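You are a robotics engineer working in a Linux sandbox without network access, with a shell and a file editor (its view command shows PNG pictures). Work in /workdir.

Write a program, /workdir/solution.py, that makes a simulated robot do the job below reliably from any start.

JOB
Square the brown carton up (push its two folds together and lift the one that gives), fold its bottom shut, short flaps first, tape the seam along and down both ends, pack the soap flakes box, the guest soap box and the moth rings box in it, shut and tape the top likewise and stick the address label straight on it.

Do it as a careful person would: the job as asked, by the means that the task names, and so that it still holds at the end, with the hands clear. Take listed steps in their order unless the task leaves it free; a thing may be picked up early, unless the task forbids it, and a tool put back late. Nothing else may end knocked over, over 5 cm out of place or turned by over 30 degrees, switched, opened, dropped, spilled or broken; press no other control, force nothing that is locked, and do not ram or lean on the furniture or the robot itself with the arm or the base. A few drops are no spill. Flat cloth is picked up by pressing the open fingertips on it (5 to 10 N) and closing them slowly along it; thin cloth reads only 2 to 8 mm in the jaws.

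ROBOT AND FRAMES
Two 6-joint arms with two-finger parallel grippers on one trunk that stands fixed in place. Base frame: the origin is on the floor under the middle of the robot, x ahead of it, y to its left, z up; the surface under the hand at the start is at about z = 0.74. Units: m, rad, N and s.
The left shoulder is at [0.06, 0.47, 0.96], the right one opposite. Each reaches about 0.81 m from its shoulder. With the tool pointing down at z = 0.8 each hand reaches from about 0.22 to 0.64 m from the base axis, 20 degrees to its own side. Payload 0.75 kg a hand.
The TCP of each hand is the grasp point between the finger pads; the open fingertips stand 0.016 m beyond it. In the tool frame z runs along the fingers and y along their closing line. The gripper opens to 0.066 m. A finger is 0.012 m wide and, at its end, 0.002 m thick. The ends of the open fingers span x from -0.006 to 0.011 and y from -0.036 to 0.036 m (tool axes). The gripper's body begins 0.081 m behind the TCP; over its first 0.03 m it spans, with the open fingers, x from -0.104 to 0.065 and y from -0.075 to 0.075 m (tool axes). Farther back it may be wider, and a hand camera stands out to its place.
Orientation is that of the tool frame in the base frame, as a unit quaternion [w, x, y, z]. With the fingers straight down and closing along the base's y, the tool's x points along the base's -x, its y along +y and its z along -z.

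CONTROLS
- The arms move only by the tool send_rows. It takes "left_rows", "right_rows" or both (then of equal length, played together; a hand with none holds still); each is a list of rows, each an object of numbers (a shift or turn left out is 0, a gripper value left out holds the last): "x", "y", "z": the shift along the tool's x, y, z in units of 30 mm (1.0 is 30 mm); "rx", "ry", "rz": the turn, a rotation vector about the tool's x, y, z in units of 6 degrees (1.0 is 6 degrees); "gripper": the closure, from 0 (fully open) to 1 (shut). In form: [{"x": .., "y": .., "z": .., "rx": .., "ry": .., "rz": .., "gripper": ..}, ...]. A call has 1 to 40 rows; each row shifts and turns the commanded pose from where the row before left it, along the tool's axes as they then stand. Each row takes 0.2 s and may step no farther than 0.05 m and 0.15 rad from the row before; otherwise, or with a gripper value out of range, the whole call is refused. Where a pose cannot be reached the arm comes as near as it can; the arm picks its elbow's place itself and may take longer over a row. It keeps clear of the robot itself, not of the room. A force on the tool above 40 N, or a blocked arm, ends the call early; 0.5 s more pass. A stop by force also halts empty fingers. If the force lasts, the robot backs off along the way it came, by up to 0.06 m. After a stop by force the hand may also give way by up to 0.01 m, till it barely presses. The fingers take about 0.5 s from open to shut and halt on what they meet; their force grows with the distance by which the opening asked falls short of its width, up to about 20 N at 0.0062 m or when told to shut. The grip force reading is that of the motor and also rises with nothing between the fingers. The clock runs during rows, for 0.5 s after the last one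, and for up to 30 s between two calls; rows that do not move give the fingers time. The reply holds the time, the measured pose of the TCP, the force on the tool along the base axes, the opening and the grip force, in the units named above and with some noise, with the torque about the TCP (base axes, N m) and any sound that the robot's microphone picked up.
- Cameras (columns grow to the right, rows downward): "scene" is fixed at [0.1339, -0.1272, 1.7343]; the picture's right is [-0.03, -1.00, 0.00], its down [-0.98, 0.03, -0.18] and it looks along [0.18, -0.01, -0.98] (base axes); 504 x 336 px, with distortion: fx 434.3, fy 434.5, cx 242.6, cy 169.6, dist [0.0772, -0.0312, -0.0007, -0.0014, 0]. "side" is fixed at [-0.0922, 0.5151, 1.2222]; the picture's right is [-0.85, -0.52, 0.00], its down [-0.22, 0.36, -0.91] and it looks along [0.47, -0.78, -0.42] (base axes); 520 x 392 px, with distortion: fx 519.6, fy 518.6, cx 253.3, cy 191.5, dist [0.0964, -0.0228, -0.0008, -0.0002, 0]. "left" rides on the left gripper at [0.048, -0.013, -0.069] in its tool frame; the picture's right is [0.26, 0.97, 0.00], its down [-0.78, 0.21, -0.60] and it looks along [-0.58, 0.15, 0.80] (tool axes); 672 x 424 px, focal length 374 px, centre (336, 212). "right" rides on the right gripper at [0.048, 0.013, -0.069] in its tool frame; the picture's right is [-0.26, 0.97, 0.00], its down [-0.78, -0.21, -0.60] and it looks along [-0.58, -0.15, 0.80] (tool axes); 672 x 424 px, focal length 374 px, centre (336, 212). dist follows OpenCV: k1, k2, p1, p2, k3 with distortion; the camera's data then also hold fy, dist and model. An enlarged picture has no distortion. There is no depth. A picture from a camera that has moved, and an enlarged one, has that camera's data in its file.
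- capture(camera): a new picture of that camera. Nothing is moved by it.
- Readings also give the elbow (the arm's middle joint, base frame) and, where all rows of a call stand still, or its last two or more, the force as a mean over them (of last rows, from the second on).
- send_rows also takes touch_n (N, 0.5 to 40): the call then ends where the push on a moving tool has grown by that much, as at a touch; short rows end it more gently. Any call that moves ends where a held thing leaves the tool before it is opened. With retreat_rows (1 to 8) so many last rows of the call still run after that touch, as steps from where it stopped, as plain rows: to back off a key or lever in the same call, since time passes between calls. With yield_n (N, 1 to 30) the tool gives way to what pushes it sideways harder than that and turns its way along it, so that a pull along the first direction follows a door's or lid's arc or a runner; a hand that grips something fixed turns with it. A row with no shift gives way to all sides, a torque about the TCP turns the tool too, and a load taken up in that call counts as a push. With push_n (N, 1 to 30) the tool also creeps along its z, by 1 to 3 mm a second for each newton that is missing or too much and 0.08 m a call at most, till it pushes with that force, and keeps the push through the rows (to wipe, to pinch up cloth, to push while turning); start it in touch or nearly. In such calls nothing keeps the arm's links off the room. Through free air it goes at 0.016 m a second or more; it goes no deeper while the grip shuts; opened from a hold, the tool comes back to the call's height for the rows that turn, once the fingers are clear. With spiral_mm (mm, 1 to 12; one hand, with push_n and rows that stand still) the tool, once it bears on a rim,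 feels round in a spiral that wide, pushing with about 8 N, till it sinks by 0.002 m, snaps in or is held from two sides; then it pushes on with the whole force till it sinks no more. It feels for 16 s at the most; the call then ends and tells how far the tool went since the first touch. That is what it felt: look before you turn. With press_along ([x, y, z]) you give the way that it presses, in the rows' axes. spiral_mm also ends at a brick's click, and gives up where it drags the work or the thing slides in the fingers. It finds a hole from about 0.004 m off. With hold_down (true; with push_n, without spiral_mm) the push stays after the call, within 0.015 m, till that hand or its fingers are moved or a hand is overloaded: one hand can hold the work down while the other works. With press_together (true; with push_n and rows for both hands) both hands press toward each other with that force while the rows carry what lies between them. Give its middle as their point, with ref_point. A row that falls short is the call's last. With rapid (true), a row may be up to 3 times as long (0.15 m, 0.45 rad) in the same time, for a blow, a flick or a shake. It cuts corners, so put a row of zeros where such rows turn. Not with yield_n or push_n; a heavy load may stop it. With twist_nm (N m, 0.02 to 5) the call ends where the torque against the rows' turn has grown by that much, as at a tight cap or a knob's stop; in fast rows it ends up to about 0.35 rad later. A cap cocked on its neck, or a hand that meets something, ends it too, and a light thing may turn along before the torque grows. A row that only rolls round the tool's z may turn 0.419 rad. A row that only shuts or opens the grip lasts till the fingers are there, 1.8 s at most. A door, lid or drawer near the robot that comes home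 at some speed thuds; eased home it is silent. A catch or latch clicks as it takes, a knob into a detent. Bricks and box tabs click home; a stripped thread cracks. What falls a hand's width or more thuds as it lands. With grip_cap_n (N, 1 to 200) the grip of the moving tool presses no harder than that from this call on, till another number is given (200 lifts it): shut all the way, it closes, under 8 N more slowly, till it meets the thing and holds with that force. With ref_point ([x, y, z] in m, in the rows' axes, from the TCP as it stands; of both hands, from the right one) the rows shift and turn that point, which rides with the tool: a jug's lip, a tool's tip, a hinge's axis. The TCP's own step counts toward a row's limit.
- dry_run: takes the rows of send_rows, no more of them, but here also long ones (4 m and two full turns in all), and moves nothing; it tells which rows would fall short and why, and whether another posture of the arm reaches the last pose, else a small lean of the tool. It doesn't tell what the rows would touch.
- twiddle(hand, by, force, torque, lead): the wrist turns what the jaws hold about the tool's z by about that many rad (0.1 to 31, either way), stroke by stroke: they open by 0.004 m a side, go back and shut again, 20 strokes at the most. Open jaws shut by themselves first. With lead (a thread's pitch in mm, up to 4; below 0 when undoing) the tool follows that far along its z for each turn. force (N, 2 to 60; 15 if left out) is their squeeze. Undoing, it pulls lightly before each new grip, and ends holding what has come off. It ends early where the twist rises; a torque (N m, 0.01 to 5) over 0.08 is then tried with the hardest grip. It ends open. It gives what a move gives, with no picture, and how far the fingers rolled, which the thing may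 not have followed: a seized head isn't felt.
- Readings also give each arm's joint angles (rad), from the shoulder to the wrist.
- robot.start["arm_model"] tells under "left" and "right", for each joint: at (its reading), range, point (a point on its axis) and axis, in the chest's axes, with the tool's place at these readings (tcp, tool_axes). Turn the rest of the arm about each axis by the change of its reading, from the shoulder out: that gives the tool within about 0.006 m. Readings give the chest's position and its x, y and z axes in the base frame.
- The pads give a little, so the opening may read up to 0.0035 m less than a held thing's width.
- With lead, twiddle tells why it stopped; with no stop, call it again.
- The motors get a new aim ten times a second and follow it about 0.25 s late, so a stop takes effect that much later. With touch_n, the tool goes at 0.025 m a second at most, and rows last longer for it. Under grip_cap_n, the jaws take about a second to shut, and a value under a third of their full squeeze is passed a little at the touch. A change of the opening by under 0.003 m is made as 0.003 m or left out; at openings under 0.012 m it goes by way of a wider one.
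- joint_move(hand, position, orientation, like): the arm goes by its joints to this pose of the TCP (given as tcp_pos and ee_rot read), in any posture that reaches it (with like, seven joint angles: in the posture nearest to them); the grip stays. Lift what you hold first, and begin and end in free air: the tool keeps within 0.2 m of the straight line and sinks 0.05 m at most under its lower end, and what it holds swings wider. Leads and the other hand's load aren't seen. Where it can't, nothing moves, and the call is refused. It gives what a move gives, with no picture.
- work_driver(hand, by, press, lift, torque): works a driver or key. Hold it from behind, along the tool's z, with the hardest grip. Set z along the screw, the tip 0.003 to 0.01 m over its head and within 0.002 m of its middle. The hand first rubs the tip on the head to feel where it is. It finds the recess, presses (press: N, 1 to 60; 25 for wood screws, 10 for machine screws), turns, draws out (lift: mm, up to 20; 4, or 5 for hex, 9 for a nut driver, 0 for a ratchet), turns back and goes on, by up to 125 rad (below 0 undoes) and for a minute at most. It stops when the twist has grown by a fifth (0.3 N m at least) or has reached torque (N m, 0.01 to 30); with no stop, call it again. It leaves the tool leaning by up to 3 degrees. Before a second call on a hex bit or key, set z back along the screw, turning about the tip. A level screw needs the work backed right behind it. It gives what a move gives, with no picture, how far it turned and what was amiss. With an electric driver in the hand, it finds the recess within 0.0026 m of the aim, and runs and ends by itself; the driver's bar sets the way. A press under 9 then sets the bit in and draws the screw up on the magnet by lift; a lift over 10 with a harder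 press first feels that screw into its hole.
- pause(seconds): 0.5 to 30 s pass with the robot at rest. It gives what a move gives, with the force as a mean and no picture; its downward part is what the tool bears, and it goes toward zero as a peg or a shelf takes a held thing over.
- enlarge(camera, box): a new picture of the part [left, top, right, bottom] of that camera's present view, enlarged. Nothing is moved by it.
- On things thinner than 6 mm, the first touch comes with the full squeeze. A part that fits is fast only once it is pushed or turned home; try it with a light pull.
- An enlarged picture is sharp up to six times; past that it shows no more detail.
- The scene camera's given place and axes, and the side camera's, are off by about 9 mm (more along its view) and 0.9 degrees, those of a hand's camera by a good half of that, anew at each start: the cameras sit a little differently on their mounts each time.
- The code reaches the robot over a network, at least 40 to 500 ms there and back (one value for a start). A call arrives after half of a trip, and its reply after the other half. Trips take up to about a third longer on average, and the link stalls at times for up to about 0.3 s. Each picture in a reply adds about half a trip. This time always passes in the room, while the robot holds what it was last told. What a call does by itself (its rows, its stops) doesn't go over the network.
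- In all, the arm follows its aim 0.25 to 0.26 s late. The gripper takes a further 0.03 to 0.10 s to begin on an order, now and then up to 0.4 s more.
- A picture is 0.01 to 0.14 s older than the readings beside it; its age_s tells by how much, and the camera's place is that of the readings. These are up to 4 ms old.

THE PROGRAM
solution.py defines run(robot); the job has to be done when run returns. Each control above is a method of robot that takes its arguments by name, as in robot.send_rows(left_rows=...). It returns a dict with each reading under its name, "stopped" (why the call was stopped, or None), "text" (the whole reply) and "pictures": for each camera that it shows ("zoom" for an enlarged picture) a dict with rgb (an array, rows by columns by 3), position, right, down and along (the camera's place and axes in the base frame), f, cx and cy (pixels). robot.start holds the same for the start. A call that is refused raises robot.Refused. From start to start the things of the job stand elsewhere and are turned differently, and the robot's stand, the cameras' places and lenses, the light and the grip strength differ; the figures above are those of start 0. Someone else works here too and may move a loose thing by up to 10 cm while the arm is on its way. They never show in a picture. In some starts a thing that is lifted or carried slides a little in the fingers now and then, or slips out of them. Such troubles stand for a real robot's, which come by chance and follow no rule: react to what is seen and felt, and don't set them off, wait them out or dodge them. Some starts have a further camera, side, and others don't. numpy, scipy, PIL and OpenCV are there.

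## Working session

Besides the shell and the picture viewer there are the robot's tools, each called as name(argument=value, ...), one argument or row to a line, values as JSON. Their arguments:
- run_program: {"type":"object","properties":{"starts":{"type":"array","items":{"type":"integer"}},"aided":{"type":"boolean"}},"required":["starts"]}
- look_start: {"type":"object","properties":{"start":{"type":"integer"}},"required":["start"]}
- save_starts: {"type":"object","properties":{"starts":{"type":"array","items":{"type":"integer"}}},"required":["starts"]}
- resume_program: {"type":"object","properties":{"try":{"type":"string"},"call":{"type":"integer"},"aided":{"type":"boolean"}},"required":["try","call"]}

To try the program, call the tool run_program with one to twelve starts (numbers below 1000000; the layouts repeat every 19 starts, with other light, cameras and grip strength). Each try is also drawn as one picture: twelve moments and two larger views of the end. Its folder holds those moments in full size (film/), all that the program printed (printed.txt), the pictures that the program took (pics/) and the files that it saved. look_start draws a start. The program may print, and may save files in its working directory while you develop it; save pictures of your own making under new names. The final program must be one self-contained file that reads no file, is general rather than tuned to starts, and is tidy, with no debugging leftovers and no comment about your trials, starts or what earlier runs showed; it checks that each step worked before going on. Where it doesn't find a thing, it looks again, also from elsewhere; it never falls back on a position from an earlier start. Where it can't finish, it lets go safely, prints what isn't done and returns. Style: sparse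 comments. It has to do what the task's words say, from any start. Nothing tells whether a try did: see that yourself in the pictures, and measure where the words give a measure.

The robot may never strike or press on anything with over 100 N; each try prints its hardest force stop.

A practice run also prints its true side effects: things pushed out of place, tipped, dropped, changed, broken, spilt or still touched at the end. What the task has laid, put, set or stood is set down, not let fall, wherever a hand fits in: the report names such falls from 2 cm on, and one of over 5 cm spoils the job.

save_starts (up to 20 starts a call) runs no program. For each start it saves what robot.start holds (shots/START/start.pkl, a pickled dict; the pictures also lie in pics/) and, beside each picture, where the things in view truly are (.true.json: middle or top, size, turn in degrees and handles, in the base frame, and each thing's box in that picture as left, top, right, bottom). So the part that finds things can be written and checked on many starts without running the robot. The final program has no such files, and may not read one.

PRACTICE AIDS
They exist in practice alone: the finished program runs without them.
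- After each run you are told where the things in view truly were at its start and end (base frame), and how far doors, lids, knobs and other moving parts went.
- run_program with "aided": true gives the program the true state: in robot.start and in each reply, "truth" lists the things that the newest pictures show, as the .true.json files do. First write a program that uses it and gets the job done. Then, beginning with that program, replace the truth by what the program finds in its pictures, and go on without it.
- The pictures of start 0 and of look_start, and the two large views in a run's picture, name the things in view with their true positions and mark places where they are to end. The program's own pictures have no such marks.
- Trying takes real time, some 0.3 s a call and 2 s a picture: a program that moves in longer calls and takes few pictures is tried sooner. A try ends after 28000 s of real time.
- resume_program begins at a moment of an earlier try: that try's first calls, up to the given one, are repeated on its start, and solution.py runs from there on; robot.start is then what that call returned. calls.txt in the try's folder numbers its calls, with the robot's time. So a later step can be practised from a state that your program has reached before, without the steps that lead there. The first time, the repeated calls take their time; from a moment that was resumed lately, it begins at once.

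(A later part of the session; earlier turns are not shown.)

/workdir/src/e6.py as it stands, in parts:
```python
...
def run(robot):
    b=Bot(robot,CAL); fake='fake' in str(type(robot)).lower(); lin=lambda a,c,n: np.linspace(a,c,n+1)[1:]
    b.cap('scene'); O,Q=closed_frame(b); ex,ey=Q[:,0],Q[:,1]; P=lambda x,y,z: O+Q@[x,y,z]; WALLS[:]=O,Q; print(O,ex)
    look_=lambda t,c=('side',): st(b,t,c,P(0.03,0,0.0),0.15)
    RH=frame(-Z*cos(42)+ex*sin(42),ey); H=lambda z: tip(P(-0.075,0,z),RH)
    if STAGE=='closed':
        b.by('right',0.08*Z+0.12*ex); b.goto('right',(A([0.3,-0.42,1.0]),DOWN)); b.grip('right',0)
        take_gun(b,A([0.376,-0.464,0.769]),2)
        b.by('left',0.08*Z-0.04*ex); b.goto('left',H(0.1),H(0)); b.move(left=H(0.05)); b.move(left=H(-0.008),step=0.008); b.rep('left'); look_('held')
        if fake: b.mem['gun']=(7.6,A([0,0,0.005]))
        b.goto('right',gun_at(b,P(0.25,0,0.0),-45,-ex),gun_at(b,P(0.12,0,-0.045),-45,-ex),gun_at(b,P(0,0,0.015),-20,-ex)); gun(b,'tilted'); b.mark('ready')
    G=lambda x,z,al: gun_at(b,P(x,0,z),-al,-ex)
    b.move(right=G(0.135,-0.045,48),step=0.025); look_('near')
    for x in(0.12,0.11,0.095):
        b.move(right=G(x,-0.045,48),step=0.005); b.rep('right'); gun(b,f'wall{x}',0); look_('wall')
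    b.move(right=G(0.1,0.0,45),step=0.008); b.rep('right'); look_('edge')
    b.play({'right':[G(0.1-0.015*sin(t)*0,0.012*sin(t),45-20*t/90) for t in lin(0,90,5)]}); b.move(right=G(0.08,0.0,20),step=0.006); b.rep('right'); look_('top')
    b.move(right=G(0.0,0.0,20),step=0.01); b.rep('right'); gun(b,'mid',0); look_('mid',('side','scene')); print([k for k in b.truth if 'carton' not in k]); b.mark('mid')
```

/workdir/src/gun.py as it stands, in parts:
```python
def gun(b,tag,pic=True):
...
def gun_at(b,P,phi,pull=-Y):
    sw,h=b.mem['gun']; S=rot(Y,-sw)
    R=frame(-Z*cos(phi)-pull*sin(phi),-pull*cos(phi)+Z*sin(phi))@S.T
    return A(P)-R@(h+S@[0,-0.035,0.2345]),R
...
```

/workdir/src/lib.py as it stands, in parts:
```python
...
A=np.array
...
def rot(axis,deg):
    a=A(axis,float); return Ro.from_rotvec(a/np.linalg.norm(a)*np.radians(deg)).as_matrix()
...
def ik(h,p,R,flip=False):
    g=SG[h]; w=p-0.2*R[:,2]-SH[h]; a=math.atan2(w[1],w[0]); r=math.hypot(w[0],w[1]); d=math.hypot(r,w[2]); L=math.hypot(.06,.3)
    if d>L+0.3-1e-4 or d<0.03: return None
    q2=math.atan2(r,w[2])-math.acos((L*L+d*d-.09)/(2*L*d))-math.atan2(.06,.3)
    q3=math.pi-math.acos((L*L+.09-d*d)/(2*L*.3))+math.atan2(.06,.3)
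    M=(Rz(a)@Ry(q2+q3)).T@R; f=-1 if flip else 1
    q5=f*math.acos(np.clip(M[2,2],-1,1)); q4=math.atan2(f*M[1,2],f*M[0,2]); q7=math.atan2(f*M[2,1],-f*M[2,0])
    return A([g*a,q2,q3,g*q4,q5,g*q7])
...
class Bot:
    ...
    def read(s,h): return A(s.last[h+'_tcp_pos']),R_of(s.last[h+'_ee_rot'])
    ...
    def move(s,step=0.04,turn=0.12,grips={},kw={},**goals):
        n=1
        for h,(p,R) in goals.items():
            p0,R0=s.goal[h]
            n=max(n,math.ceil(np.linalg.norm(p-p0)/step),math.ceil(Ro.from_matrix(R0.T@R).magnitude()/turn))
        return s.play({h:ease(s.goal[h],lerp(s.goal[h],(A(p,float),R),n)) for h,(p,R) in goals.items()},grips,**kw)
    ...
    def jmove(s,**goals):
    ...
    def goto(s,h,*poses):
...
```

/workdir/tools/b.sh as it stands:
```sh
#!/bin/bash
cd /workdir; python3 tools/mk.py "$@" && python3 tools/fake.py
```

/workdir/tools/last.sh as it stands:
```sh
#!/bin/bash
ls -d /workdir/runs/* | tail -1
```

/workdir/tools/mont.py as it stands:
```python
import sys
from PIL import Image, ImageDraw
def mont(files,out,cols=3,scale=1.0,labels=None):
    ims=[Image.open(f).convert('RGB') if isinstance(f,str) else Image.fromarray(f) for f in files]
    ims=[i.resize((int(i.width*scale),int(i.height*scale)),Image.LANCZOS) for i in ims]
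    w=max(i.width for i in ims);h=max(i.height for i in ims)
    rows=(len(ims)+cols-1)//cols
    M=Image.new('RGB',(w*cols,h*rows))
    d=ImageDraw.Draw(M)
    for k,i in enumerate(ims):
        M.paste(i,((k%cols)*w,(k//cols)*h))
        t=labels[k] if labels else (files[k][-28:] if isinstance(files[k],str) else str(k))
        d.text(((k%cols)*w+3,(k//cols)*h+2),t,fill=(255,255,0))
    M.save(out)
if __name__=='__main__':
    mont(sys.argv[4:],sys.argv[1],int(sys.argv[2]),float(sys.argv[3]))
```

```bash
cd /workdir; cat tools/mk.py tools/show.sh tools/pr.sh; ls runs | tail -8; ls runs/056_start6 runs/056_start6/pics | head -60; cat src/e3.py src/box.py src/e5.py
```

```text
import sys,json,pickle,glob,os
# mk.py start[:run:tag] files...
a=sys.argv[1].split(':'); os.chdir('/workdir'); R=None
if len(a)>1:
    d=glob.glob(f'runs/{int(a[1]):03d}_*')[0]; s=pickle.load(open(d+'/states.pkl','rb'))[a[2]]; R=pickle.dumps(s); print('resume',os.path.basename(d),s[0])
open('solution.py','w').write(open('src/lib.py').read()+f"CAL={json.load(open('cal_dev.json'))[a[0]]}\nRESUME={R!r}\nSTAGE={(a[2] if R else None)!r}\n"+''.join(open(f).read() for f in sys.argv[2:]))
#!/bin/bash
# show.sh cols scale [pattern] [rundir]
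cd /workdir; rm -f view/a.png; R=${4:-$(tools/last.sh)}; python3 tools/mont.py view/a.png $1 $2 $(ls $R/pics/*.png | grep -v /000_ | grep -E "${3:-.}")
#!/bin/bash
cd /workdir; grep -v TEXT ${2:-$(tools/last.sh)}/printed.txt | sed -E 's/\| in [^|]*\|/|/; s/r=\[[^]]*\]//; s/ w=0.0 g=.*//' | cut -c1-${1:-190}
049_start6
050_start6
051_start6
052_start6
053_start6
054_start6
055_start6
056_start6
runs/056_start6:
calls.txt
film
film.png
pics
printed.txt
solution.py
states.pkl
texts.txt

runs/056_start6/pics:
155_scene.json
155_scene.png
160_side.json
160_side.png
161_zoom.json
161_zoom.png
165_zoom.json
165_zoom.png
168_zoom.json
168_zoom.png
171_zoom.json
171_zoom.png
175_zoom.json
175_zoom.png
180_zoom.json
180_zoom.png
189_zoom.json
189_zoom.png
192_zoom.json
192_zoom.png
197_zoom.json
197_zoom.png
203_zoom.json
203_zoom.png
206_zoom.json
206_zoom.png
210_zoom.json
210_zoom.png
213_zoom.json
213_zoom.png
def lean(Q,deg,roll='rail'):
    ex=Q[:,0]; z=-Z*cos(deg)+ex*sin(deg)
    return frame(z,-ex*cos(deg)-Z*sin(deg)) if roll=='rail' else frame_x(z,-Z)
def run(robot):
    b=Bot(robot,CAL)
    b.cap('scene'); O,Q=cframe(b)
    P=lambda x,y,z: O+Q@[x,y,z]
    look_=lambda t,c=('side',): st(b,t,c,P(0.08,-0.03,0.05),0.19)
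    if STAGE is None:
        for n,p in (('moth rings box',(0.3,0.52)),('guest soap box',(0.4,0.47)),('soap flakes box',(0.3,0.41))): park(b,n,p)
        b.mark('parked')
    if STAGE in(None,'parked'):
        R=lean(Q,0); b.jmove(right=tip(P(0.02,0,0.06),R)); b.move(right=tip(P(0.02,0,0.005),R),step=0.015); b.rep('right')
        O=A([0.35,0.0,0.74]); Q=rot(Z,-90)
        b.move(right=tip(P(0.02,0,0.005),lean(Q,0)),step=0.01); b.rep('right'); b.by('right',0.08*Z); look_('slid'); O,Q=cframe(b)
        b.mark('slid')
    if STAGE in(None,'parked','slid'):
        RL=lean(Q,15); RR=lean(Q,-45,'cam'); R2=lean(Q,40)
        F=lambda x,y,z,R=RL: tip(P(x,y,z),R,0.034)
        b.goto('right',tip(P(0.095,0.03,0.07),RR),tip(P(0.095,0.03,0),RR)); b.grip('right',0); b.goto('left',F(0.036,-0.108,0.07),F(0.036,-0.108,0))
        b.move(right=tip(P(0.095,0.03,-0.002),RR),left=F(0.036,-0.108,0.02),step=0.015); b.rep('right')
        b.move(left=F(0.039,-0.108,0.009),step=0.005); b.rep('left'); b.zoom('left',[150,150,450,424]); look_('on')
        b.move(left=F(0.045,-0.108,0.007),step=0.003); b.rep('left')
        G=lambda a,x,R=RL: F(x,-0.05-0.058*cos(a),0.006+0.058*sin(a),R)
        b.move(left=G(0,0.056),step=0.003); b.rep('left'); b.zoom('left',[150,150,450,424]); look_('push')
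        b.play({'left':[G(a,0.056) for a in np.linspace(0,38,9)[1:]]}); b.rep('left'); look_('a45')
        b.move(left=G(38,0.03),step=0.015); b.move(left=F(0.035,-0.11,0.019,R2),step=0.02); look_('back')
        b.move(left=F(0.062,-0.11,0.019,R2),step=0.01); look_('under')
        for a0,a1 in((10,60),(60,95),(95,110)):
            b.play({'left':[G(a,0.062,R2) for a in np.linspace(a0,a1,6)]}); b.rep('left'); look_(f'a{a1}')
        b.move(left=F(0.0,-0.1,0.1,R2)); look_('free')
        b.mark('flap')
def park(b,name,P):
    t=b.truth[name]; c=A(t['centre']); a=(t['yaw']+90)%180-90
    if abs(t['size'][0]-t['size'][1])<0.002: a=(a+45)%90-45+90
    y=rot(Z,a)[:,0]; y=y if y[1]>0 else -y
    R=frame(-Z,y); p=c.copy(); p[2]=0.74+t['size'][2]-0.012
    b.jmove(left=(p+0.1*Z,R)); b.grip('left',0); b.move(left=(p+0.04*Z,R)); b.move(left=(p,R),step=0.02)
    b.grip('left',1,kw={}) if 0 else b.grip('left',1,grip_cap_n=8); b.rep('left','held')
    b.by('left',0.09*Z); q=A([*P,p[2]]); b.move(left=(q+0.09*Z,DOWN)); b.move(left=(q,DOWN),step=0.02); b.grip('left',0); b.by('left',0.1*Z)
def run(robot):
    b=Bot(robot,CAL); Q=rot(Z,-90)
    look_=lambda t,c=('side',): st(b,t,c,A([0.33,0,0.9]),0.15)
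    b.cap('scene'); O,Q=stand_frame(b) if 'fake' not in str(type(robot)).lower() else (A([0.338,0.0045,0.912]),Q); print(O,Q[:,0])
    close(b,O,Q,look_,stage=None if STAGE=='over' else STAGE); b.mark('closed')
```

View /workdir/start0/pics/000_scene.png

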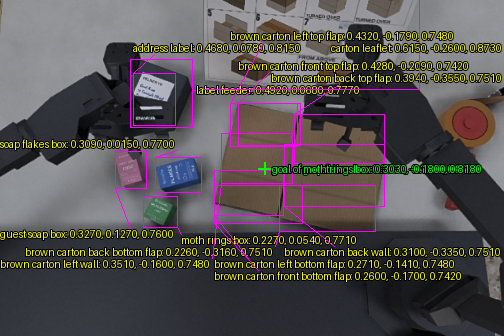

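```bash
cd /workdir; ls view runs; ls runs/028_start6/pics | head -50; cat src/e2.py src/e4.py; cat runs/030_start6/printed.txt | cut -c1-200 | head -30
```

```text
runs:
002_start12
003_start12
004_start5
005_start5
006_start4
007_start15
007_start6
008_start15
009_start6
010_start6
011_start6
012_start6
013_start6
014_start6
015_start6
016_start6
017_start6
018_start6
019_start6
020_start6
021_start6
022_start6
023_start6
024_start6
025_start15
025_start3
025_start6
026_start15
026_start3
026_start6
027_start6
028_start6
029_start6
030_start6
031_start6
032_start6
033_start6
034_start6
035_start6
036_start6
037_start6
038_start6
039_start6
040_start6
041_start6
042_start6
043_start6
044_start6
045_start6
046_start6
047_start6
048_start6
049_start6
050_start6
051_start6
052_start6
053_start6
054_start6
055_start6
056_start6

view:
a.png
b.png
000_left.json
000_left.png
000_right.json
000_right.png
000_scene.json
000_scene.png
000_side.json
000_side.png
010_side.json
010_side.png
011_zoom.json
011_zoom.png
015_zoom.json
015_zoom.png
020_zoom.json
020_zoom.png
023_zoom.json
023_zoom.png
026_zoom.json
026_zoom.png
028_zoom.json
028_zoom.png
030_zoom.json
030_zoom.png
033_zoom.json
033_zoom.png
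035_zoom.json
035_zoom.png
038_zoom.json
038_zoom.png
039_scene.json
039_scene.png
040_zoom.json
040_zoom.png
042_zoom.json
042_zoom.png
043_zoom.json
043_zoom.png
044_scene.json
044_scene.png
def run(robot):
    b=Bot(robot,CAL)
    O,Q=cframe(b)
    if STAGE is None:
        take_gun(b,A([0.376,-0.464,0.769]),2)
        RL=frame(-Z*cos(20)-Y*sin(20),Y)
        b.jmove(left=tip(O+Q@[-0.08,-0.08,0.08],RL)); b.move(left=tip(O+Q@[-0.08,-0.08,0.002],RL),grips={'left':1},step=0.02); b.rep('left')
        b.move(right=gun_at(b,O+Q@[-0.02,0,0.07],60)); b.rep('right'); gun(b,'tilted')
        b.mark('ready')
    def at(x,z,phi): return gun_at(b,O+Q@[x,0,0.0125+0.0125+z],phi)
    for z in (0,-0.01,-0.02,-0.03):
        b.move(right=at(-0.02,z,60),step=0.01); b.rep('right'); gun(b,f'press{z}')
    for x in (0.02,0.08,0.15):
        b.move(right=at(x,-0.03,60),step=0.01); b.rep('right'); gun(b,'drag')
    b.zat('scene',O+Q@[0.08,0,0],0.14)
    b.move(right=at(0.17,0.06,60),step=0.01); b.rep('right'); gun(b,'lift')
    b.zat('scene',O+Q@[0.08,0,0],0.14); st(b); print(b.truth.keys())
def run(robot):
    b=Bot(robot,CAL); rng=np.random.default_rng(1)
    err=lambda: [np.linalg.norm(b.goal[h][0]-b.pose(h)[0])*1000 for h in SH]
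    E=[]
    for k in range(12):
        g={}
        for h in SH:
            s=-SG[h]
            while 1:
                p=A([rng.uniform(0.25,0.42),s*rng.uniform(0.14,0.45),rng.uniform(0.97,1.1)]); R=rot(rng.normal(size=3),rng.uniform(0,35))@DOWN
                q=ik(h,p,R)
                if okq(q,0.2) and q[4]>0.4: break
            g[h]=q
        b.jmove(**g); e=[err()]
        b.move(**{h:(b.goal[h][0]-0.04*Z,b.goal[h][1]) for h in SH},step=0.015); e.append(err())
        for j in range(4): b.settle('left','right',n=1,tol=0.0008); e.append(err())
        d=unit(rng.normal(size=3))*0.02
        b.move(**{h:(b.goal[h][0]+d,b.goal[h][1]) for h in SH},step=0.01); e.append(err())
        E+=list(A(e).T)
    print('mean',np.mean(E,0).round(1),'max',np.max(E,0).round(1))
[[ 0.2348 -0.9717  0.0247]
 [-0.6916 -0.1492  0.7067]
 [-0.683  -0.183  -0.7071]] 1
Traceback (most recent call last):
  File "solution.py", line 225, in run
    b.move(left=tip(P(0.085,0.0,-0.004),RL),right=F(0.15,-0.132,0.005),step=0.015); b.rep('left'); b.rep('right')
    ~~~~~~^^^^^^^^^^^^^^^^^^^^^^^^^^^^^^^^^^^^^^^^^^^^^^^^^^^^^^^^^^^^^^^^^^^^^^^^
  File "solution.py", line 138, in move
    return s.play({h:ease(s.goal[h],lerp(s.goal[h],(A(p,float),R),n)) for h,(p,R) in goals.items()},grips,**kw)
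           ~~~~~~^^^^^^^^^^^^^^^^^^^^^^^^^^^^^^^^^^^^^^^^^^^^^^^^^^^^^^^^^^^^^^^^^^^^^^^^^^^^^^^^^^^^^^^^^^^^^^
  File "solution.py", line 115, in play
    aims={h:s.aim(h,*p[min(i,len(p)-1)]) for h,p in paths.items()}
            ~~~~~^^^^^^^^^^^^^^^^^^^^^^^
  File "solution.py", line 109, in aim
    if not okq(q,0): raise RuntimeError(f'unreachable {h} {P} {q}')
                     ^^^^^^^^^^^^^^^^^^^^^^^^^^^^^^^^^^^^^^^^^^^^^^
RuntimeError: unreachable right [ 0.2498 -0.1531  0.7774] [ 0.7597  0.4237  2.4586  2.1248  0.6218 -3.09  ]
```

```bash
cd /workdir; cat runs/028_start6/printed.txt | cut -c1-200 | head -40; tools/show.sh 4 0.8 "0(2[0-9]|3[0-9]|4[0-9])_zoom" runs/028_start6
```

```text
align in tool: h [ 0. -1.  6.] swing 36.7 inplane -0.5
vertical in tool: h [-2. -1.  5.] swing 7.6 inplane -0.3
 l t=24.6 p=[0.302 0.034 0.763] e=[-1. -2.  6.] r=[-0.6 -0.1 -0.3] F=[-2.8  5.4  9.5] w=0.0 g=21.9
 r t=27.6 p=[ 0.375 -0.226  0.956] e=[-0. -2. -6.] r=[-1.2  0.1  0.1] F=[ 0.4 -0.2 -0.7] w=0.0216 g=32.1
tilted in tool: h [ 0. -0.  4.] swing 7.8 inplane -0.5
MARK ready 17
 r t=31.2 p=[ 0.376 -0.225  0.914] e=[-1. -1. -1.] r=[-0.7 -0.1  0.1] F=[ 1.2 -0.6  1.4] w=0.0216 g=31.7
press0 in tool: h [ 1. -1.  3.] swing 7.9 inplane -0.8
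 r t=32.8 p=[ 0.378 -0.222  0.908] e=[0. 1. 3.] r=[ 0.3 -0.4 -0.2] F=[ 1.  -1.4  4.4] w=0.0216 g=32.2
press-0.01 in tool: h [ 0. -0.  4.] swing 7.6 inplane 0.1
 r t=34.5 p=[ 0.378 -0.222  0.9  ] e=[2. 2. 5.] r=[ 0.4 -0.5  0. ] F=[ 1.6 -0.9  5. ] w=0.0218 g=31.8
press-0.02 in tool: h [-0. -1.  4.] swing 7.4 inplane 2.4
 r t=35.9 p=[ 0.379 -0.222  0.891] e=[2. 2. 6.] r=[ 0.6 -0.8 -0.1] F=[2.4 0.  6.1] w=0.0223 g=32.3
press-0.03 in tool: h [ 0. -2.  3.] swing 7.1 inplane 5.5
 r t=38.0 p=[ 0.376 -0.261  0.89 ] e=[2. 1. 4.] r=[ 0.6 -0.7 -0.1] F=[ 7.4  2.7 -1.9] w=0.0226 g=32.2
drag in tool: h [ 1. -2.  3.] swing 7.5 inplane 6.1
 r t=40.6 p=[ 0.37  -0.321  0.891] e=[-0.  1.  5.] r=[ 0.4 -1.   0.1] F=[ 3.1  1.5 -1.6] w=0.0226 g=31.7
drag in tool: h [-0. -1.  3.] swing 7.4 inplane 6.3
 r t=43.4 p=[ 0.366 -0.391  0.89 ] e=[1. 1. 4.] r=[ 0.5 -1.  -0. ] F=[-6.4  2.8  3.8] w=0.0228 g=32.0
drag in tool: h [-0. -1.  3.] swing 7.1 inplane 6.2
 r t=47.0 p=[ 0.362 -0.415  0.971] e=[-1. -2. -4.] r=[-0.7  0.7  0.1] F=[-0.6  1.4 -8.7] w=0.0216 g=32.1
lift in tool: h [-1. -1.  5.] swing 7.5 inplane -0.3
 | C [0.376, -0.057, 0.742] -94.0 0 | in [0.334, -0.055, 0.818] -94.0 | BB=0.0 BW=178.0 FB=-0.0 FT=0.0 LB=0.4 LT=0.0 LW=2.0 RB=-0.0
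dict_keys(['brown carton', 'soap flakes box', 'brown carton inside', 'guest soap box', 'moth rings box', 'address label', 'brown carton left wall', 'brown carton left bottom flap', 'brown carton front
```

View /workdir/view/a.png

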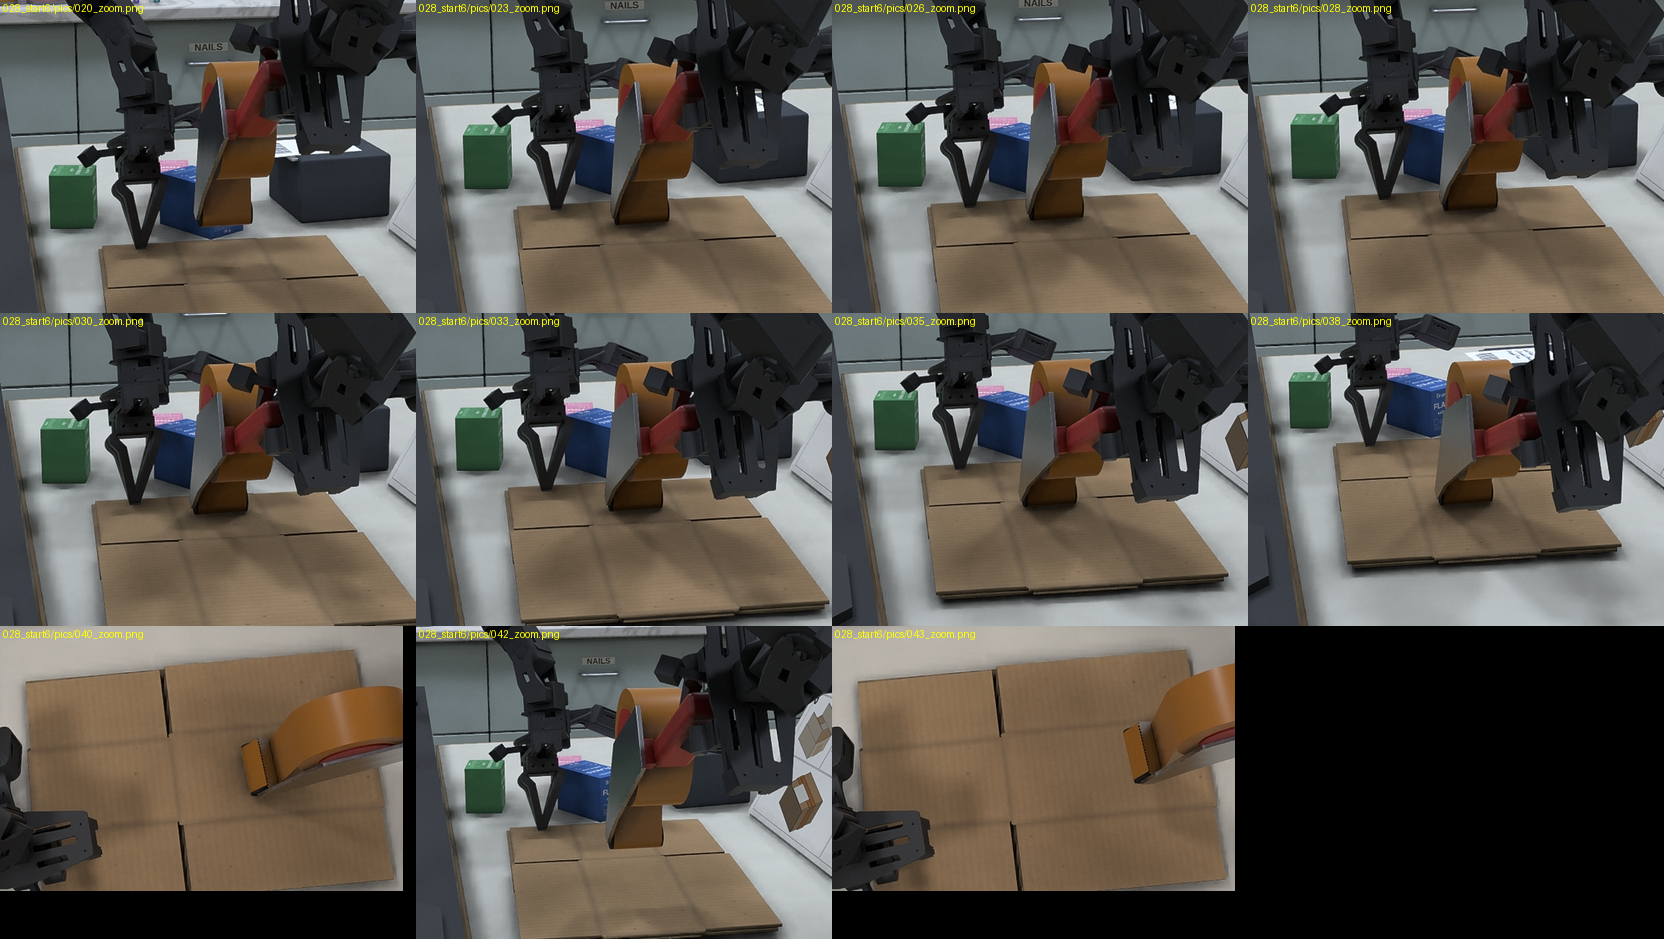

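```bash
cd /workdir; cat > /tmp/t.py <<'E'
exec(open('/workdir/src/lib.py').read()); exec(open('/workdir/src/gun.py').read())
class B: mem={'gun':(7.6,A([0,0,0.005]))}
b=B()
for yaw in(-97,-90):
  for top in(0.912,0.84):
    Q=rot(Z,yaw); O=A([0.323,0.015,top]); ex=Q[:,0]; P=lambda x,y,z:O+Q@[x,y,z]
    print(yaw,top)
    for x,z,al in((0.17,-0.03,48),(0.12,-0.045,48),(0.12,0,45),(0.1,0.012,30),(0,0.012,30),(-0.1,0.012,30),(-0.17,0.012,30),(-0.17,0.0,50)):
        g=gun_at(b,P(x,0,z),-al,-ex); print(x,z,al,*[np.degrees(q).round() if q is not None else None for q in(ik('right',*g,0),ik('right',*g,1))])
    print('left to right')
    for x,z,al in((-0.15,-0.03,0),(-0.12,-0.045,0),(-0.12,-0.045,8),(-0.12,0,10),(0,0.012,30),(0.1,0.012,60),(0.12,-0.045,65),(0.12,-0.045,40)):
        g=gun_at(b,P(x,0,z),al,ex); print(x,z,al,*[np.degrees(q).round() if q is not None else None for q in(ik('right',*g,0),ik('right',*g,1))])
E
python3 /tmp/t.py
```

```text
-97 0.912
0.17 -0.03 48 [ -9. -32. 141.  51.  71. 164.] [  -9.  -32.  141. -129.  -71.  -16.]
0.12 -0.045 48 [  7. -30. 142.  54.  57. 171.] [   7.  -30.  142. -126.  -57.   -9.]
0.12 0 45 [  12.  -33.  132.   44.   63. -173.] [  12.  -33.  132. -136.  -63.    7.]
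0.1 0.012 30 [  36.  -22.  108.   17.   69. -137.] [  36.  -22.  108. -163.  -69.   43.]
0 0.012 30 [  50.   -8.   94.   10.   65. -123.] [  50.   -8.   94. -170.  -65.   57.]
-0.1 0.012 30 [  57.    9.   73.    6.   67. -114.] [  57.    9.   73. -174.  -67.   66.]
-0.17 0.012 30 [  61.   24.   51.    4.   74. -110.] [  61.   24.   51. -176.  -74.   70.]
-0.17 0.0 50 [  55.    4.  103.   32.   28. -137.] [  55.    4.  103. -148.  -28.   43.]
left to right
-0.15 -0.03 0 None None
-0.12 -0.045 0 None None
-0.12 -0.045 8 None None
-0.12 0 10 None None
0 0.012 30 [48.  9. 67. 23. 84. 54.] [  48.    9.   67. -157.  -84. -126.]
0.1 0.012 60 [  6. -21. 128.  62.  78.  -9.] [   6.  -21.  128. -118.  -78.  171.]
0.12 -0.045 65 [ -4. -13. 140.  67.  79. -33.] [  -4.  -13.  140. -113.  -79.  147.]
0.12 -0.045 40 [ 24. -17. 114.  40.  72.  19.] [  24.  -17.  114. -140.  -72. -161.]
-97 0.84
0.17 -0.03 48 [ -9. -23. 151.  58.  61. 148.] [  -9.  -23.  151. -122.  -61.  -32.]
0.12 -0.045 48 [  7. -19. 151.  67.  48. 149.] [   7.  -19.  151. -113.  -48.  -31.]
0.12 0 45 [ 12. -28. 143.  52.  52. 173.] [  12.  -28.  143. -128.  -52.   -7.]
0.1 0.012 30 [  36.  -22.  121.   19.   56. -142.] [  36.  -22.  121. -161.  -56.   38.]
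0 0.012 30 [  50.   -7.  107.   12.   51. -127.] [  50.   -7.  107. -168.  -51.   53.]
-0.1 0.012 30 [  57.    9.   87.    7.   53. -116.] [  57.    9.   87. -173.  -53.   64.]
-0.17 0.012 30 [  61.   22.   68.    4.   59. -111.] [  61.   22.   68. -176.  -59.   69.]
-0.17 0.0 50 [  55.   10.  110.   53.   18. -160.] [  55.   10.  110. -127.  -18.   20.]
left to right
-0.15 -0.03 0 None None
-0.12 -0.045 0 None None
-0.12 -0.045 8 None None
-0.12 0 10 None None
0 0.012 30 [48.  7. 83. 25. 71. 48.] [  48.    7.   83. -155.  -71. -132.]
0.1 0.012 60 [  6. -14. 138.  66.  71. -24.] [   6.  -14.  138. -114.  -71.  156.]
0.12 -0.045 65 [ -4.   0. 146.  71.  73. -51.] [  -4.    0.  146. -109.  -73.  129.]
0.12 -0.045 40 [ 24. -13. 125.  45.  61.   8.] [  24.  -13.  125. -135.  -61. -172.]
-90 0.912
0.17 -0.03 48 [ -8. -19. 131.  51.  74. 157.] [  -8.  -19.  131. -129.  -74.  -23.]
0.12 -0.045 48 [  4. -18. 133.  54.  63. 162.] [   4.  -18.  133. -126.  -63.  -18.]
0.12 0 45 [  7. -22. 124.  47.  68. 176.] [   7.  -22.  124. -133.  -68.   -4.]
0.1 0.012 30 [  30.  -16.  102.   22.   72. -151.] [  30.  -16.  102. -158.  -72.   29.]
0 0.012 30 [  45.   -5.   91.   16.   68. -136.] [  45.   -5.   91. -164.  -68.   44.]
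-0.1 0.012 30 [  55.   10.   72.   11.   69. -124.] [  55.   10.   72. -169.  -69.   56.]
-0.17 0.012 30 [  60.   25.   50.    8.   75. -118.] [  60.   25.   50. -172.  -75.   62.]
-0.17 0.0 50 [  52.    6.  100.   41.   34. -152.] [  52.    6.  100. -139.  -34.   28.]
left to right
-0.15 -0.03 0 None None
-0.12 -0.045 0 None None
-0.12 -0.045 8 None None
-0.12 0 10 None None
0 0.012 30 [46. 13. 61. 26. 89. 47.] [  46.   13.   61. -154.  -89. -133.]
0.1 0.012 60 [  5. -10. 118.  60.  85. -13.] [   5.  -10.  118. -120.  -85.  167.]
0.12 -0.045 65 [ -3.  -2. 128.  63.  84. -34.] [  -3.   -2.  128. -117.  -84.  146.]
0.12 -0.045 40 [ 21.  -9. 107.  41.  78.  11.] [  21.   -9.  107. -139.  -78. -169.]
-90 0.84
0.17 -0.03 48 [ -8. -10. 139.  56.  64. 143.] [  -8.  -10.  139. -124.  -64.  -37.]
0.12 -0.045 48 [  4.  -8. 141.  63.  54. 145.] [   4.   -8.  141. -117.  -54.  -35.]
0.12 0 45 [  7. -16. 134.  53.  58. 163.] [   7.  -16.  134. -127.  -58.  -17.]
0.1 0.012 30 [  30.  -16.  116.   25.   60. -157.] [  30.  -16.  116. -155.  -60.   23.]
0 0.012 30 [  45.   -4.  104.   18.   54. -140.] [  45.   -4.  104. -162.  -54.   40.]
-0.1 0.012 30 [  55.   10.   86.   12.   55. -127.] [  55.   10.   86. -168.  -55.   53.]
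-0.17 0.012 30 [  60.   22.   68.    9.   60. -121.] [  60.   22.   68. -171.  -60.   59.]
-0.17 0.0 50 [  52.   11.  108.   59.   25. -172.] [  52.   11.  108. -121.  -25.    8.]
left to right
-0.15 -0.03 0 None None
-0.12 -0.045 0 None None
-0.12 -0.045 8 None None
-0.12 0 10 None None
0 0.012 30 [46. 11. 78. 27. 76. 40.] [  46.   11.   78. -153.  -76. -140.]
0.1 0.012 60 [  5.  -4. 127.  63.  78. -26.] [   5.   -4.  127. -117.  -78.  154.]
0.12 -0.045 65 [ -3.   9. 133.  66.  78. -48.] [  -3.    9.  133. -114.  -78.  132.]
0.12 -0.045 40 [ 21.  -5. 117.  44.  68.   1.] [  21.   -5.  117. -136.  -68. -179.]
```

```bash
cd /workdir; python3 - <<'E'
s=open('src/e6.py').read()
s=s.replace("b.goto('right',gun_at(b,P(0.25,0,0.0),-45,-ex),gun_at(b,P(0.12,0,-0.045),-45,-ex),gun_at(b,P(0,0,0.015),-20,-ex))","b.goto('right',ik('right',*gun_at(b,P(0.19,0,0.0),-45,-ex),1))")
s=s.replace("45-20*t/90","45-12*t/90").replace("G(0.08,0.0,20)","G(0.08,0.0,33)").replace("G(0.0,0.0,20)","G(0.0,0.0,33)")
open('src/e6.py','w').write(s)
E
tools/b.sh 6:56:closed src/carton.py src/gun.py src/e6.py
```

```text
resume 056_start6 176
fake ok
left walls 6 @347: b.by('left',0.08*Z-0.04*ex); b.goto('left',H(0.1),H(0)); b.move(left=H(0.05)); b.move(left=H(-0.008)
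left walls 5 @349: b.goto('right',ik('right',*gun_at(b,P(0.19,0,0.0),-45,-ex),1)); gun(b,'tilted'); b.mark('ready')
left walls 5 @351: b.move(right=G(0.135,-0.045,48),step=0.025); look_('near')
left walls 5 @353: b.move(right=G(x,-0.045,48),step=0.005); b.rep('right'); gun(b,f'wall{x}',0); look_('wall')
left walls 5 @354: b.move(right=G(0.1,0.0,45),step=0.008); b.rep('right'); look_('edge')
left walls 5 @355: b.play({'right':[G(0.1-0.015*sin(t)*0,0.012*sin(t),45-12*t/90) for t in lin(0,90,5)]}); b.move(right
left walls 5 @356: b.move(right=G(0.0,0.0,33),step=0.01); b.rep('right'); gun(b,'mid',0); look_('mid',('side','scene'))
```

resume_program(
  try="056_start6",
  call=176,
  aided=true,
)

```text
start 6: the program crashed; ended at 279 s after 21 calls; force stops 0; side effects: parcel back bottom is still touched; parcel front bottom is still touched; parcel gun is still touched; picture: runs/057_start6/film.png
truly, at the start (base frame, m): brown carton middle [0.375, -0.055, 0.742], turned -94.0 degrees; soap flakes box middle [0.381, 0.119, 0.77], turned -148.0 degrees; brown carton inside top [0.333, -0.052, 0.818], turned -94.0 degrees; guest soap box middle [0.365, 0.24, 0.76], turned 172.0 degrees; moth rings box middle [0.243, 0.165, 0.771], turned -102.0 degrees; address label middle [0.513, 0.165, 0.815], turned -86.0 degrees; brown carton left wall middle [0.377, -0.025, 0.748], turned to 2.0 degrees (shut 90.0, open 0.0); brown carton left bottom flap middle [0.295, -0.02, 0.748], turned to 0.0 degrees (shut 90.0, open 0.0); brown carton front bottom flap middle [0.289, -0.05, 0.742], turned to 0.0 degrees (shut 90.0, open 0.0); brown carton back wall middle [0.366, -0.205, 0.751], turned to 178.0 degrees (shut 90.0, open 0.0); brown carton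 left top flap middle [0.46, -0.031, 0.748], turned to 0.0 degrees (shut 90.0, open 0.0); brown carton back bottom flap middle [0.279, -0.199, 0.751], turned to 0.0 degrees (shut 90.0, open 0.0); brown carton front top flap middle [0.462, -0.061, 0.742], turned to 0.0 degrees (shut 90.0, open 0.0); brown carton right wall middle [0.364, -0.235, 0.744], turned to 2.0 degrees (shut 90.0, open 0.0); brown carton back top flap middle [0.452, -0.211, 0.751], turned to 0.0 degrees (shut 90.0, open 0.0); brown carton right bottom flap middle [0.281, -0.229, 0.744], turned to -0.0 degrees (shut 90.0, open 0.0)
truly, at the end (base frame, m): brown carton middle [0.249, 0.025, 0.864], turned -98.0 degrees; soap flakes box middle [0.301, 0.411, 0.77], turned -89.0 degrees; brown carton inside top [0.325, 0.015, 0.906], turned -98.0 degrees; guest soap box middle [0.404, 0.472, 0.76], turned 90.0 degrees; moth rings box middle [0.302, 0.521, 0.771], turned -90.0 degrees; address label middle [0.513, 0.165, 0.815], turned -86.0 degrees; brown carton left bottom flap middle [0.333, 0.08, 0.908], turned to 89.7 degrees (shut 90.0, open 0.0); brown carton left wall middle [0.339, 0.118, 0.864], turned to 87.4 degrees (shut 90.0, open 0.0); brown carton front bottom flap middle [0.287, 0.02, 0.912], turned to 90.0 degrees (shut 90.0, open 0.0); brown carton back bottom flap middle [0.363, 0.004, 0.913], turned to 88.4 degrees (shut 90.0, open 0.0); red tape gun middle [0.389, -0.433, 0.979], turned -1.0 degrees; brown carton back wall middle [0.401, -0.001, 0.864], turned to 92.6 degrees (shut 90.0, open 0.0); brown carton left top flap middle [0.339, 0.118, 0.782], turned to 0.7 degrees (shut 90.0, open 0.0); brown carton right bottom flap middle [0.318, -0.056, 0.908], turned to 89.7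 degrees (shut 90.0, open 0.0); brown carton back top flap middle [0.4, -0.001, 0.778], turned to 0.7 degrees (shut 90.0, open 0.0); brown carton front top flap middle [0.25, 0.025, 0.778], turned to 0.6 degrees (shut 90.0, open 0.0)
truly, parts that move: brown carton left wall turns from 90 (shut) to 0 (open) degrees: 2 at the start, 2 to 87.4 on the way, 87.4 at the end; brown carton left bottom flap turns from 90 (shut) to 0 (open) degrees: 0 at the start, 0 to 92.7 on the way, 89.7 at the end; brown carton front bottom flap turns from 90 (shut) to 0 (open) degrees: 0 at the start, -1.5 to 90 on the way, 90 at the end; brown carton back wall turns from 90 (shut) to 0 (open) degrees: 178 at the start, 92.6 to 178 on the way, 92.6 at the end; brown carton left top flap turns from 90 (shut) to 0 (open) degrees: 0 at the start, 0 to 0.8 on the way, 0.7 at the end; brown carton back bottom flap turns from 90 (shut) to 0 (open) degrees: 0 at the start, 0 to 89.2 on the way, 88.4 at the end; brown carton front top flap turns from 90 (shut) to 0 (open) degrees: 0 at the start, 0 to 3.3 on the way, 0.6 at the end; brown carton right wall turns from 90 (shut) to 0 (open) degrees: 2 at the start, 2 to 87.4 on the way, 87.4 at the end
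[0.3238 0.0154 0.912 ] [-0.1392 -0.9903  0.    ]
align in tool: h [-0. -1.  6.] swing 35.5 inplane -0.1
vertical in tool: h [-2. -2.  6.] swing 4.9 inplane 0.3
 l t=277.6 p=[0.339 0.097 0.932] e=[ 4. -1. 14.] r=[-1.6 -1.   0.5] F=[ 2.8  2.1 16.3] w=0.0648 g=0.0
held | C [0.249, 0.025, 0.864] -98.0 90 | in [0.325, 0.015, 0.906] -98.0 | BB=88.4 BT=0.7 BW=92.6 FB=90.0 FT=0.6 LB=89.7 LT=0.7 LW=87.4 RB=89.7
Traceback (most recent call last):
  File "solution.py", line 349, in run
    b.goto('right',ik('right',*gun_at(b,P(0.19,0,0.0),-45,-ex),1)); gun(b,'tilted'); b.mark('ready')
    ~~~~~~^^^^^^^^^^^^^^^^^^^^^^^^^^^^^^^^^^^^^^^^^^^^^^^^^^^^^^^^
  File "solution.py", line 173, in goto
    r=s.note(s.r.joint_move(hand=h,position=list(map(float,p)),orientation=quat(R),like=list(map(float,np.insert(qc,2,0)))))
             ~~~~~~~~~~~~~~^^^^^^^^^^^^^^^^^^^^^^^^^^^^^^^^^^^^^^^^^^^^^^^^^^^^^^^^^^^^^^^^^^^^^^^^^^^^^^^^^^^^^^^^^^^^^^^^
  File "solution.py", line 62, in f
    r=getattr(s.r,k)(**kw); s.b.n+=1; open('texts.txt','a').write(f'--- {s.b.n} {k}\n'+r['text']+'\n'); return r
Refused: it found no way there; nothing moved
```

```bash
cd /workdir; python3 - <<'E'
s=open('src/e6.py').read()
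s=s.replace("b.goto('right',ik('right',*gun_at(b,P(0.19,0,0.0),-45,-ex),1))","b.jmove(right=gun_at(b,P(0.3,0,-0.03),0,-ex)); b.move(right=gun_at(b,P(0.17,0,-0.03),-30,-ex))")
s=s.replace("45-12*t/90","30").replace(",33)",",30)").replace(",48)",",30)").replace(",45)",",30)")
open('src/e6.py','w').write(s)
E
tools/b.sh 6:56:closed src/carton.py src/gun.py src/e6.py
```

```text
resume 056_start6 176
fake ok
left walls 6 @347: b.by('left',0.08*Z-0.04*ex); b.goto('left',H(0.1),H(0)); b.move(left=H(0.05)); b.move(left=H(-0.008)
left walls 5 @349: b.jmove(right=gun_at(b,P(0.3,0,-0.03),0,-ex)); b.move(right=gun_at(b,P(0.17,0,-0.03),-30,-ex)); gun(
left walls 5 @351: b.move(right=G(0.135,-0.045,30),step=0.025); look_('near')
left walls 5 @353: b.move(right=G(x,-0.045,30),step=0.005); b.rep('right'); gun(b,f'wall{x}',0); look_('wall')
left walls 5 @354: b.move(right=G(0.1,0.0,30),step=0.008); b.rep('right'); look_('edge')
left walls 5 @355: b.play({'right':[G(0.1-0.015*sin(t)*0,0.012*sin(t),30) for t in lin(0,90,5)]}); b.move(right=G(0.08,
left walls 5 @356: b.move(right=G(0.0,0.0,30),step=0.01); b.rep('right'); gun(b,'mid',0); look_('mid',('side','scene'))
```

resume_program(
  try="056_start6",
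  call=176,
  aided=true,
)

```text
start 6: the program ran to its end; ended at 318 s after 53 calls; force stops 0; side effects: parcel back bottom is still touched; parcel front bottom is still touched; parcel gun is still touched; picture: runs/058_start6/film.png
truly, at the start (base frame, m): brown carton middle [0.375, -0.055, 0.742], turned -94.0 degrees; soap flakes box middle [0.381, 0.119, 0.77], turned -148.0 degrees; brown carton inside top [0.333, -0.052, 0.818], turned -94.0 degrees; guest soap box middle [0.365, 0.24, 0.76], turned 172.0 degrees; moth rings box middle [0.243, 0.165, 0.771], turned -102.0 degrees; address label middle [0.513, 0.165, 0.815], turned -86.0 degrees; brown carton left wall middle [0.377, -0.025, 0.748], turned to 2.0 degrees (shut 90.0, open 0.0); brown carton left bottom flap middle [0.295, -0.02, 0.748], turned to 0.0 degrees (shut 90.0, open 0.0); brown carton front bottom flap middle [0.289, -0.05, 0.742], turned to 0.0 degrees (shut 90.0, open 0.0); brown carton back wall middle [0.366, -0.205, 0.751], turned to 178.0 degrees (shut 90.0, open 0.0); brown carton left top flap middle [0.46, -0.031, 0.748], turned to 0.0 degrees (shut 90.0, open 0.0); brown carton back bottom flap middle [0.279, -0.199, 0.751], turned to 0.0 degrees (shut 90.0, open 0.0); brown carton front top flap middle [0.462, -0.061, 0.742], turned to 0.0 degrees (shut 90.0, open 0.0); brown carton right wall middle [0.364, -0.235, 0.744], turned to 2.0 degrees (shut 90.0, open 0.0); brown carton back top flap middle [0.452, -0.211, 0.751], turned to 0.0 degrees (shut 90.0, open 0.0); brown carton right bottom flap middle [0.281, -0.229, 0.744], turned to -0.0 degrees (shut 90.0, open 0.0)
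truly, at the end (base frame, m): brown carton middle [0.251, 0.026, 0.864], turned -97.0 degrees; soap flakes box middle [0.301, 0.411, 0.77], turned -89.0 degrees; brown carton inside top [0.328, 0.017, 0.906], turned -97.0 degrees; guest soap box middle [0.404, 0.472, 0.76], turned 90.0 degrees; moth rings box middle [0.302, 0.521, 0.771], turned -90.0 degrees; address label middle [0.513, 0.165, 0.815], turned -86.0 degrees; brown carton left bottom flap middle [0.334, 0.082, 0.908], turned to 90.0 degrees (shut 90.0, open 0.0); brown carton left wall middle [0.34, 0.119, 0.864], turned to 87.5 degrees (shut 90.0, open 0.0); brown carton front bottom flap middle [0.289, 0.021, 0.912], turned to 90.3 degrees (shut 90.0, open 0.0); brown carton back bottom flap middle [0.365, 0.006, 0.913], turned to 89.3 degrees (shut 90.0, open 0.0); brown carton back wall middle [0.403, 0.001, 0.864], turned to 92.5 degrees (shut 90.0, open 0.0); red tape gun middle [0.306, -0.16, 0.978], turned 63.0 degrees; brown carton left top flap middle [0.34, 0.119, 0.782], turned to 0.7 degrees (shut 90.0, open 0.0); brown carton right bottom flap middle [0.321, -0.055, 0.908], turned to 90.0 degrees (shut 90.0, open 0.0); brown carton back top flap middle [0.403, 0.001, 0.778], turned to 0.9 degrees (shut 90.0, open 0.0); brown carton front top flap middle [0.252, 0.025, 0.778], turned to 0.1 degrees (shut 90.0, open 0.0)
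truly, parts that move: brown carton left wall turns from 90 (shut) to 0 (open) degrees: 2 at the start, 2 to 87.5 on the way, 87.5 at the end; brown carton left bottom flap turns from 90 (shut) to 0 (open) degrees: 0 at the start, 0 to 90 on the way, 90 at the end; brown carton front bottom flap turns from 90 (shut) to 0 (open) degrees: 0 at the start, 0 to 90.3 on the way, 90.3 at the end; brown carton back wall turns from 90 (shut) to 0 (open) degrees: 178 at the start, 92.5 to 178 on the way, 92.5 at the end; brown carton left top flap turns from 90 (shut) to 0 (open) degrees: 0 at the start, 0 to 0.7 on the way, 0.7 at the end; brown carton back bottom flap turns from 90 (shut) to 0 (open) degrees: 0 at the start, 0 to 89.3 on the way, 89.3 at the end; brown carton front top flap turns from 90 (shut) to 0 (open) degrees: 0 at the start, 0 to 1.9 on the way, 0.1 at the end; brown carton right wall turns from 90 (shut) to 0 (open) degrees: 2 at the start, 2 to 87.5 on the way, 87.5 at the end
[0.3238 0.0154 0.912 ] [-0.1392 -0.9903  0.    ]
align in tool: h [-0. -1.  6.] swing 35.5 inplane -0.1
vertical in tool: h [-2. -2.  6.] swing 5.2 inplane 0.2
 l t=277.7 p=[0.339 0.097 0.932] e=[ 4. -1. 14.] r=[-1.6 -1.2  0.3] F=[ 2.9  1.9 16. ] w=0.0648 g=0.0
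held | C [0.249, 0.026, 0.864] -98.0 90 | in [0.325, 0.015, 0.906] -98.0 | BB=88.0 BT=0.3 FB=90.0 FT=0.9 LB=89.7 RB=89.7 RW=87.4
tilted in tool: h [6. 2. 5.] swing 5.1 inplane -0.6
MARK ready 200
near | C [0.249, 0.025, 0.864] -98.0 90 | in [0.325, 0.015, 0.906] -98.0 | BB=88.6 BT=0.3 FB=90.3 FT=0.9 LB=90.0 RB=90.0 RW=87.5
 r t=292.8 p=[ 0.28  -0.251  1.052] e=[ 0. -1. -6.] r=[-1.2  0.5  0.1] F=[-3.6 -4.4 -6. ] w=0.0216 g=32.2
wall0.12 in tool: h [ 6. -0.  5.] swing 4.8 inplane 0.3
wall | C [0.249, 0.025, 0.864] -98.0 90 | in [0.325, 0.015, 0.906] -98.0 | BB=88.7 BT=0.3 FB=90.3 FT=0.9 LB=90.0 RB=90.0 RW=87.5
 r t=296.8 p=[ 0.281 -0.244  1.05 ] e=[ 0. -4. -8.] r=[-1.8  0.6  0.1] F=[-6.1 -6.8 -6.6] w=0.0216 g=32.3
wall0.11 in tool: h [5. 1. 5.] swing 5.2 inplane 1.0
wall | C [0.249, 0.025, 0.864] -98.0 90 | in [0.325, 0.015, 0.906] -98.0 | BB=88.7 BT=0.3 FB=90.3 FT=0.9 LB=90.0 RB=90.0 RW=87.5
 r t=301.0 p=[ 0.284 -0.23   1.049] e=[ 1. -5. -8.] r=[-2.   0.6  0.2] F=[-5.3 -8.2 -7. ] w=0.0223 g=32.2
wall0.095 in tool: h [5. 0. 6.] swing 5.2 inplane 5.2
wall | C [0.249, 0.025, 0.864] -98.0 90 | in [0.325, 0.015, 0.906] -98.0 | BB=88.8 BT=0.4 FB=90.3 FT=0.9 LB=90.0 RB=90.0 RW=87.5
 r t=305.7 p=[ 0.283 -0.232  1.097] e=[ 1. -3. -6.] r=[-1.3  0.8 -0.4] F=[ 0.2 -0.4 -9.9] w=0.0223 g=32.3
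edge | C [0.249, 0.025, 0.864] -98.0 90 | in [0.325, 0.015, 0.906] -98.0 | BB=88.8 BT=0.4 FB=90.3 FT=0.9 LB=90.0 RB=90.0 RW=87.5
TEXT ['heard: rip']
 r t=310.5 p=[ 0.29  -0.219  1.093] e=[  5. -10.  -9.] r=[-3.1 -0.2 -0.2] F=[ -1.8 -11.2   0. ] w=0.023 g=31.9
top | C [0.251, 0.025, 0.864] -97.0 90 | in [0.327, 0.016, 0.906] -97.0 | BB=89.2 BT=0.6 FB=90.3 FT=0.5 LB=90.0 RB=90.0 RW=87.5
TEXT ['heard: rip']
 r t=314.4 p=[ 0.301 -0.143  1.087] e=[  5. -12. -15.] r=[-4.1 -0.2  0.3] F=[ -6.5 -17.6  -6.6] w=0.042 g=32.1
mid in tool: h [ 5.  9. 14.] swing 5.3 inplane 24.4
mid | C [0.251, 0.026, 0.864] -97.0 90 | in [0.328, 0.016, 0.906] -97.0 | BB=89.3 BT=0.9 FB=90.3 FT=0.1 LB=90.0 RB=90.0 RW=87.5
['soap flakes box', 'guest soap box', 'moth rings box', 'address label', 'label feeder', 'red tape gun']
MARK mid 229
```

```bash
cd /workdir; tools/show.sh 4 0.9 "zoom"
```

```text
(no output)
```

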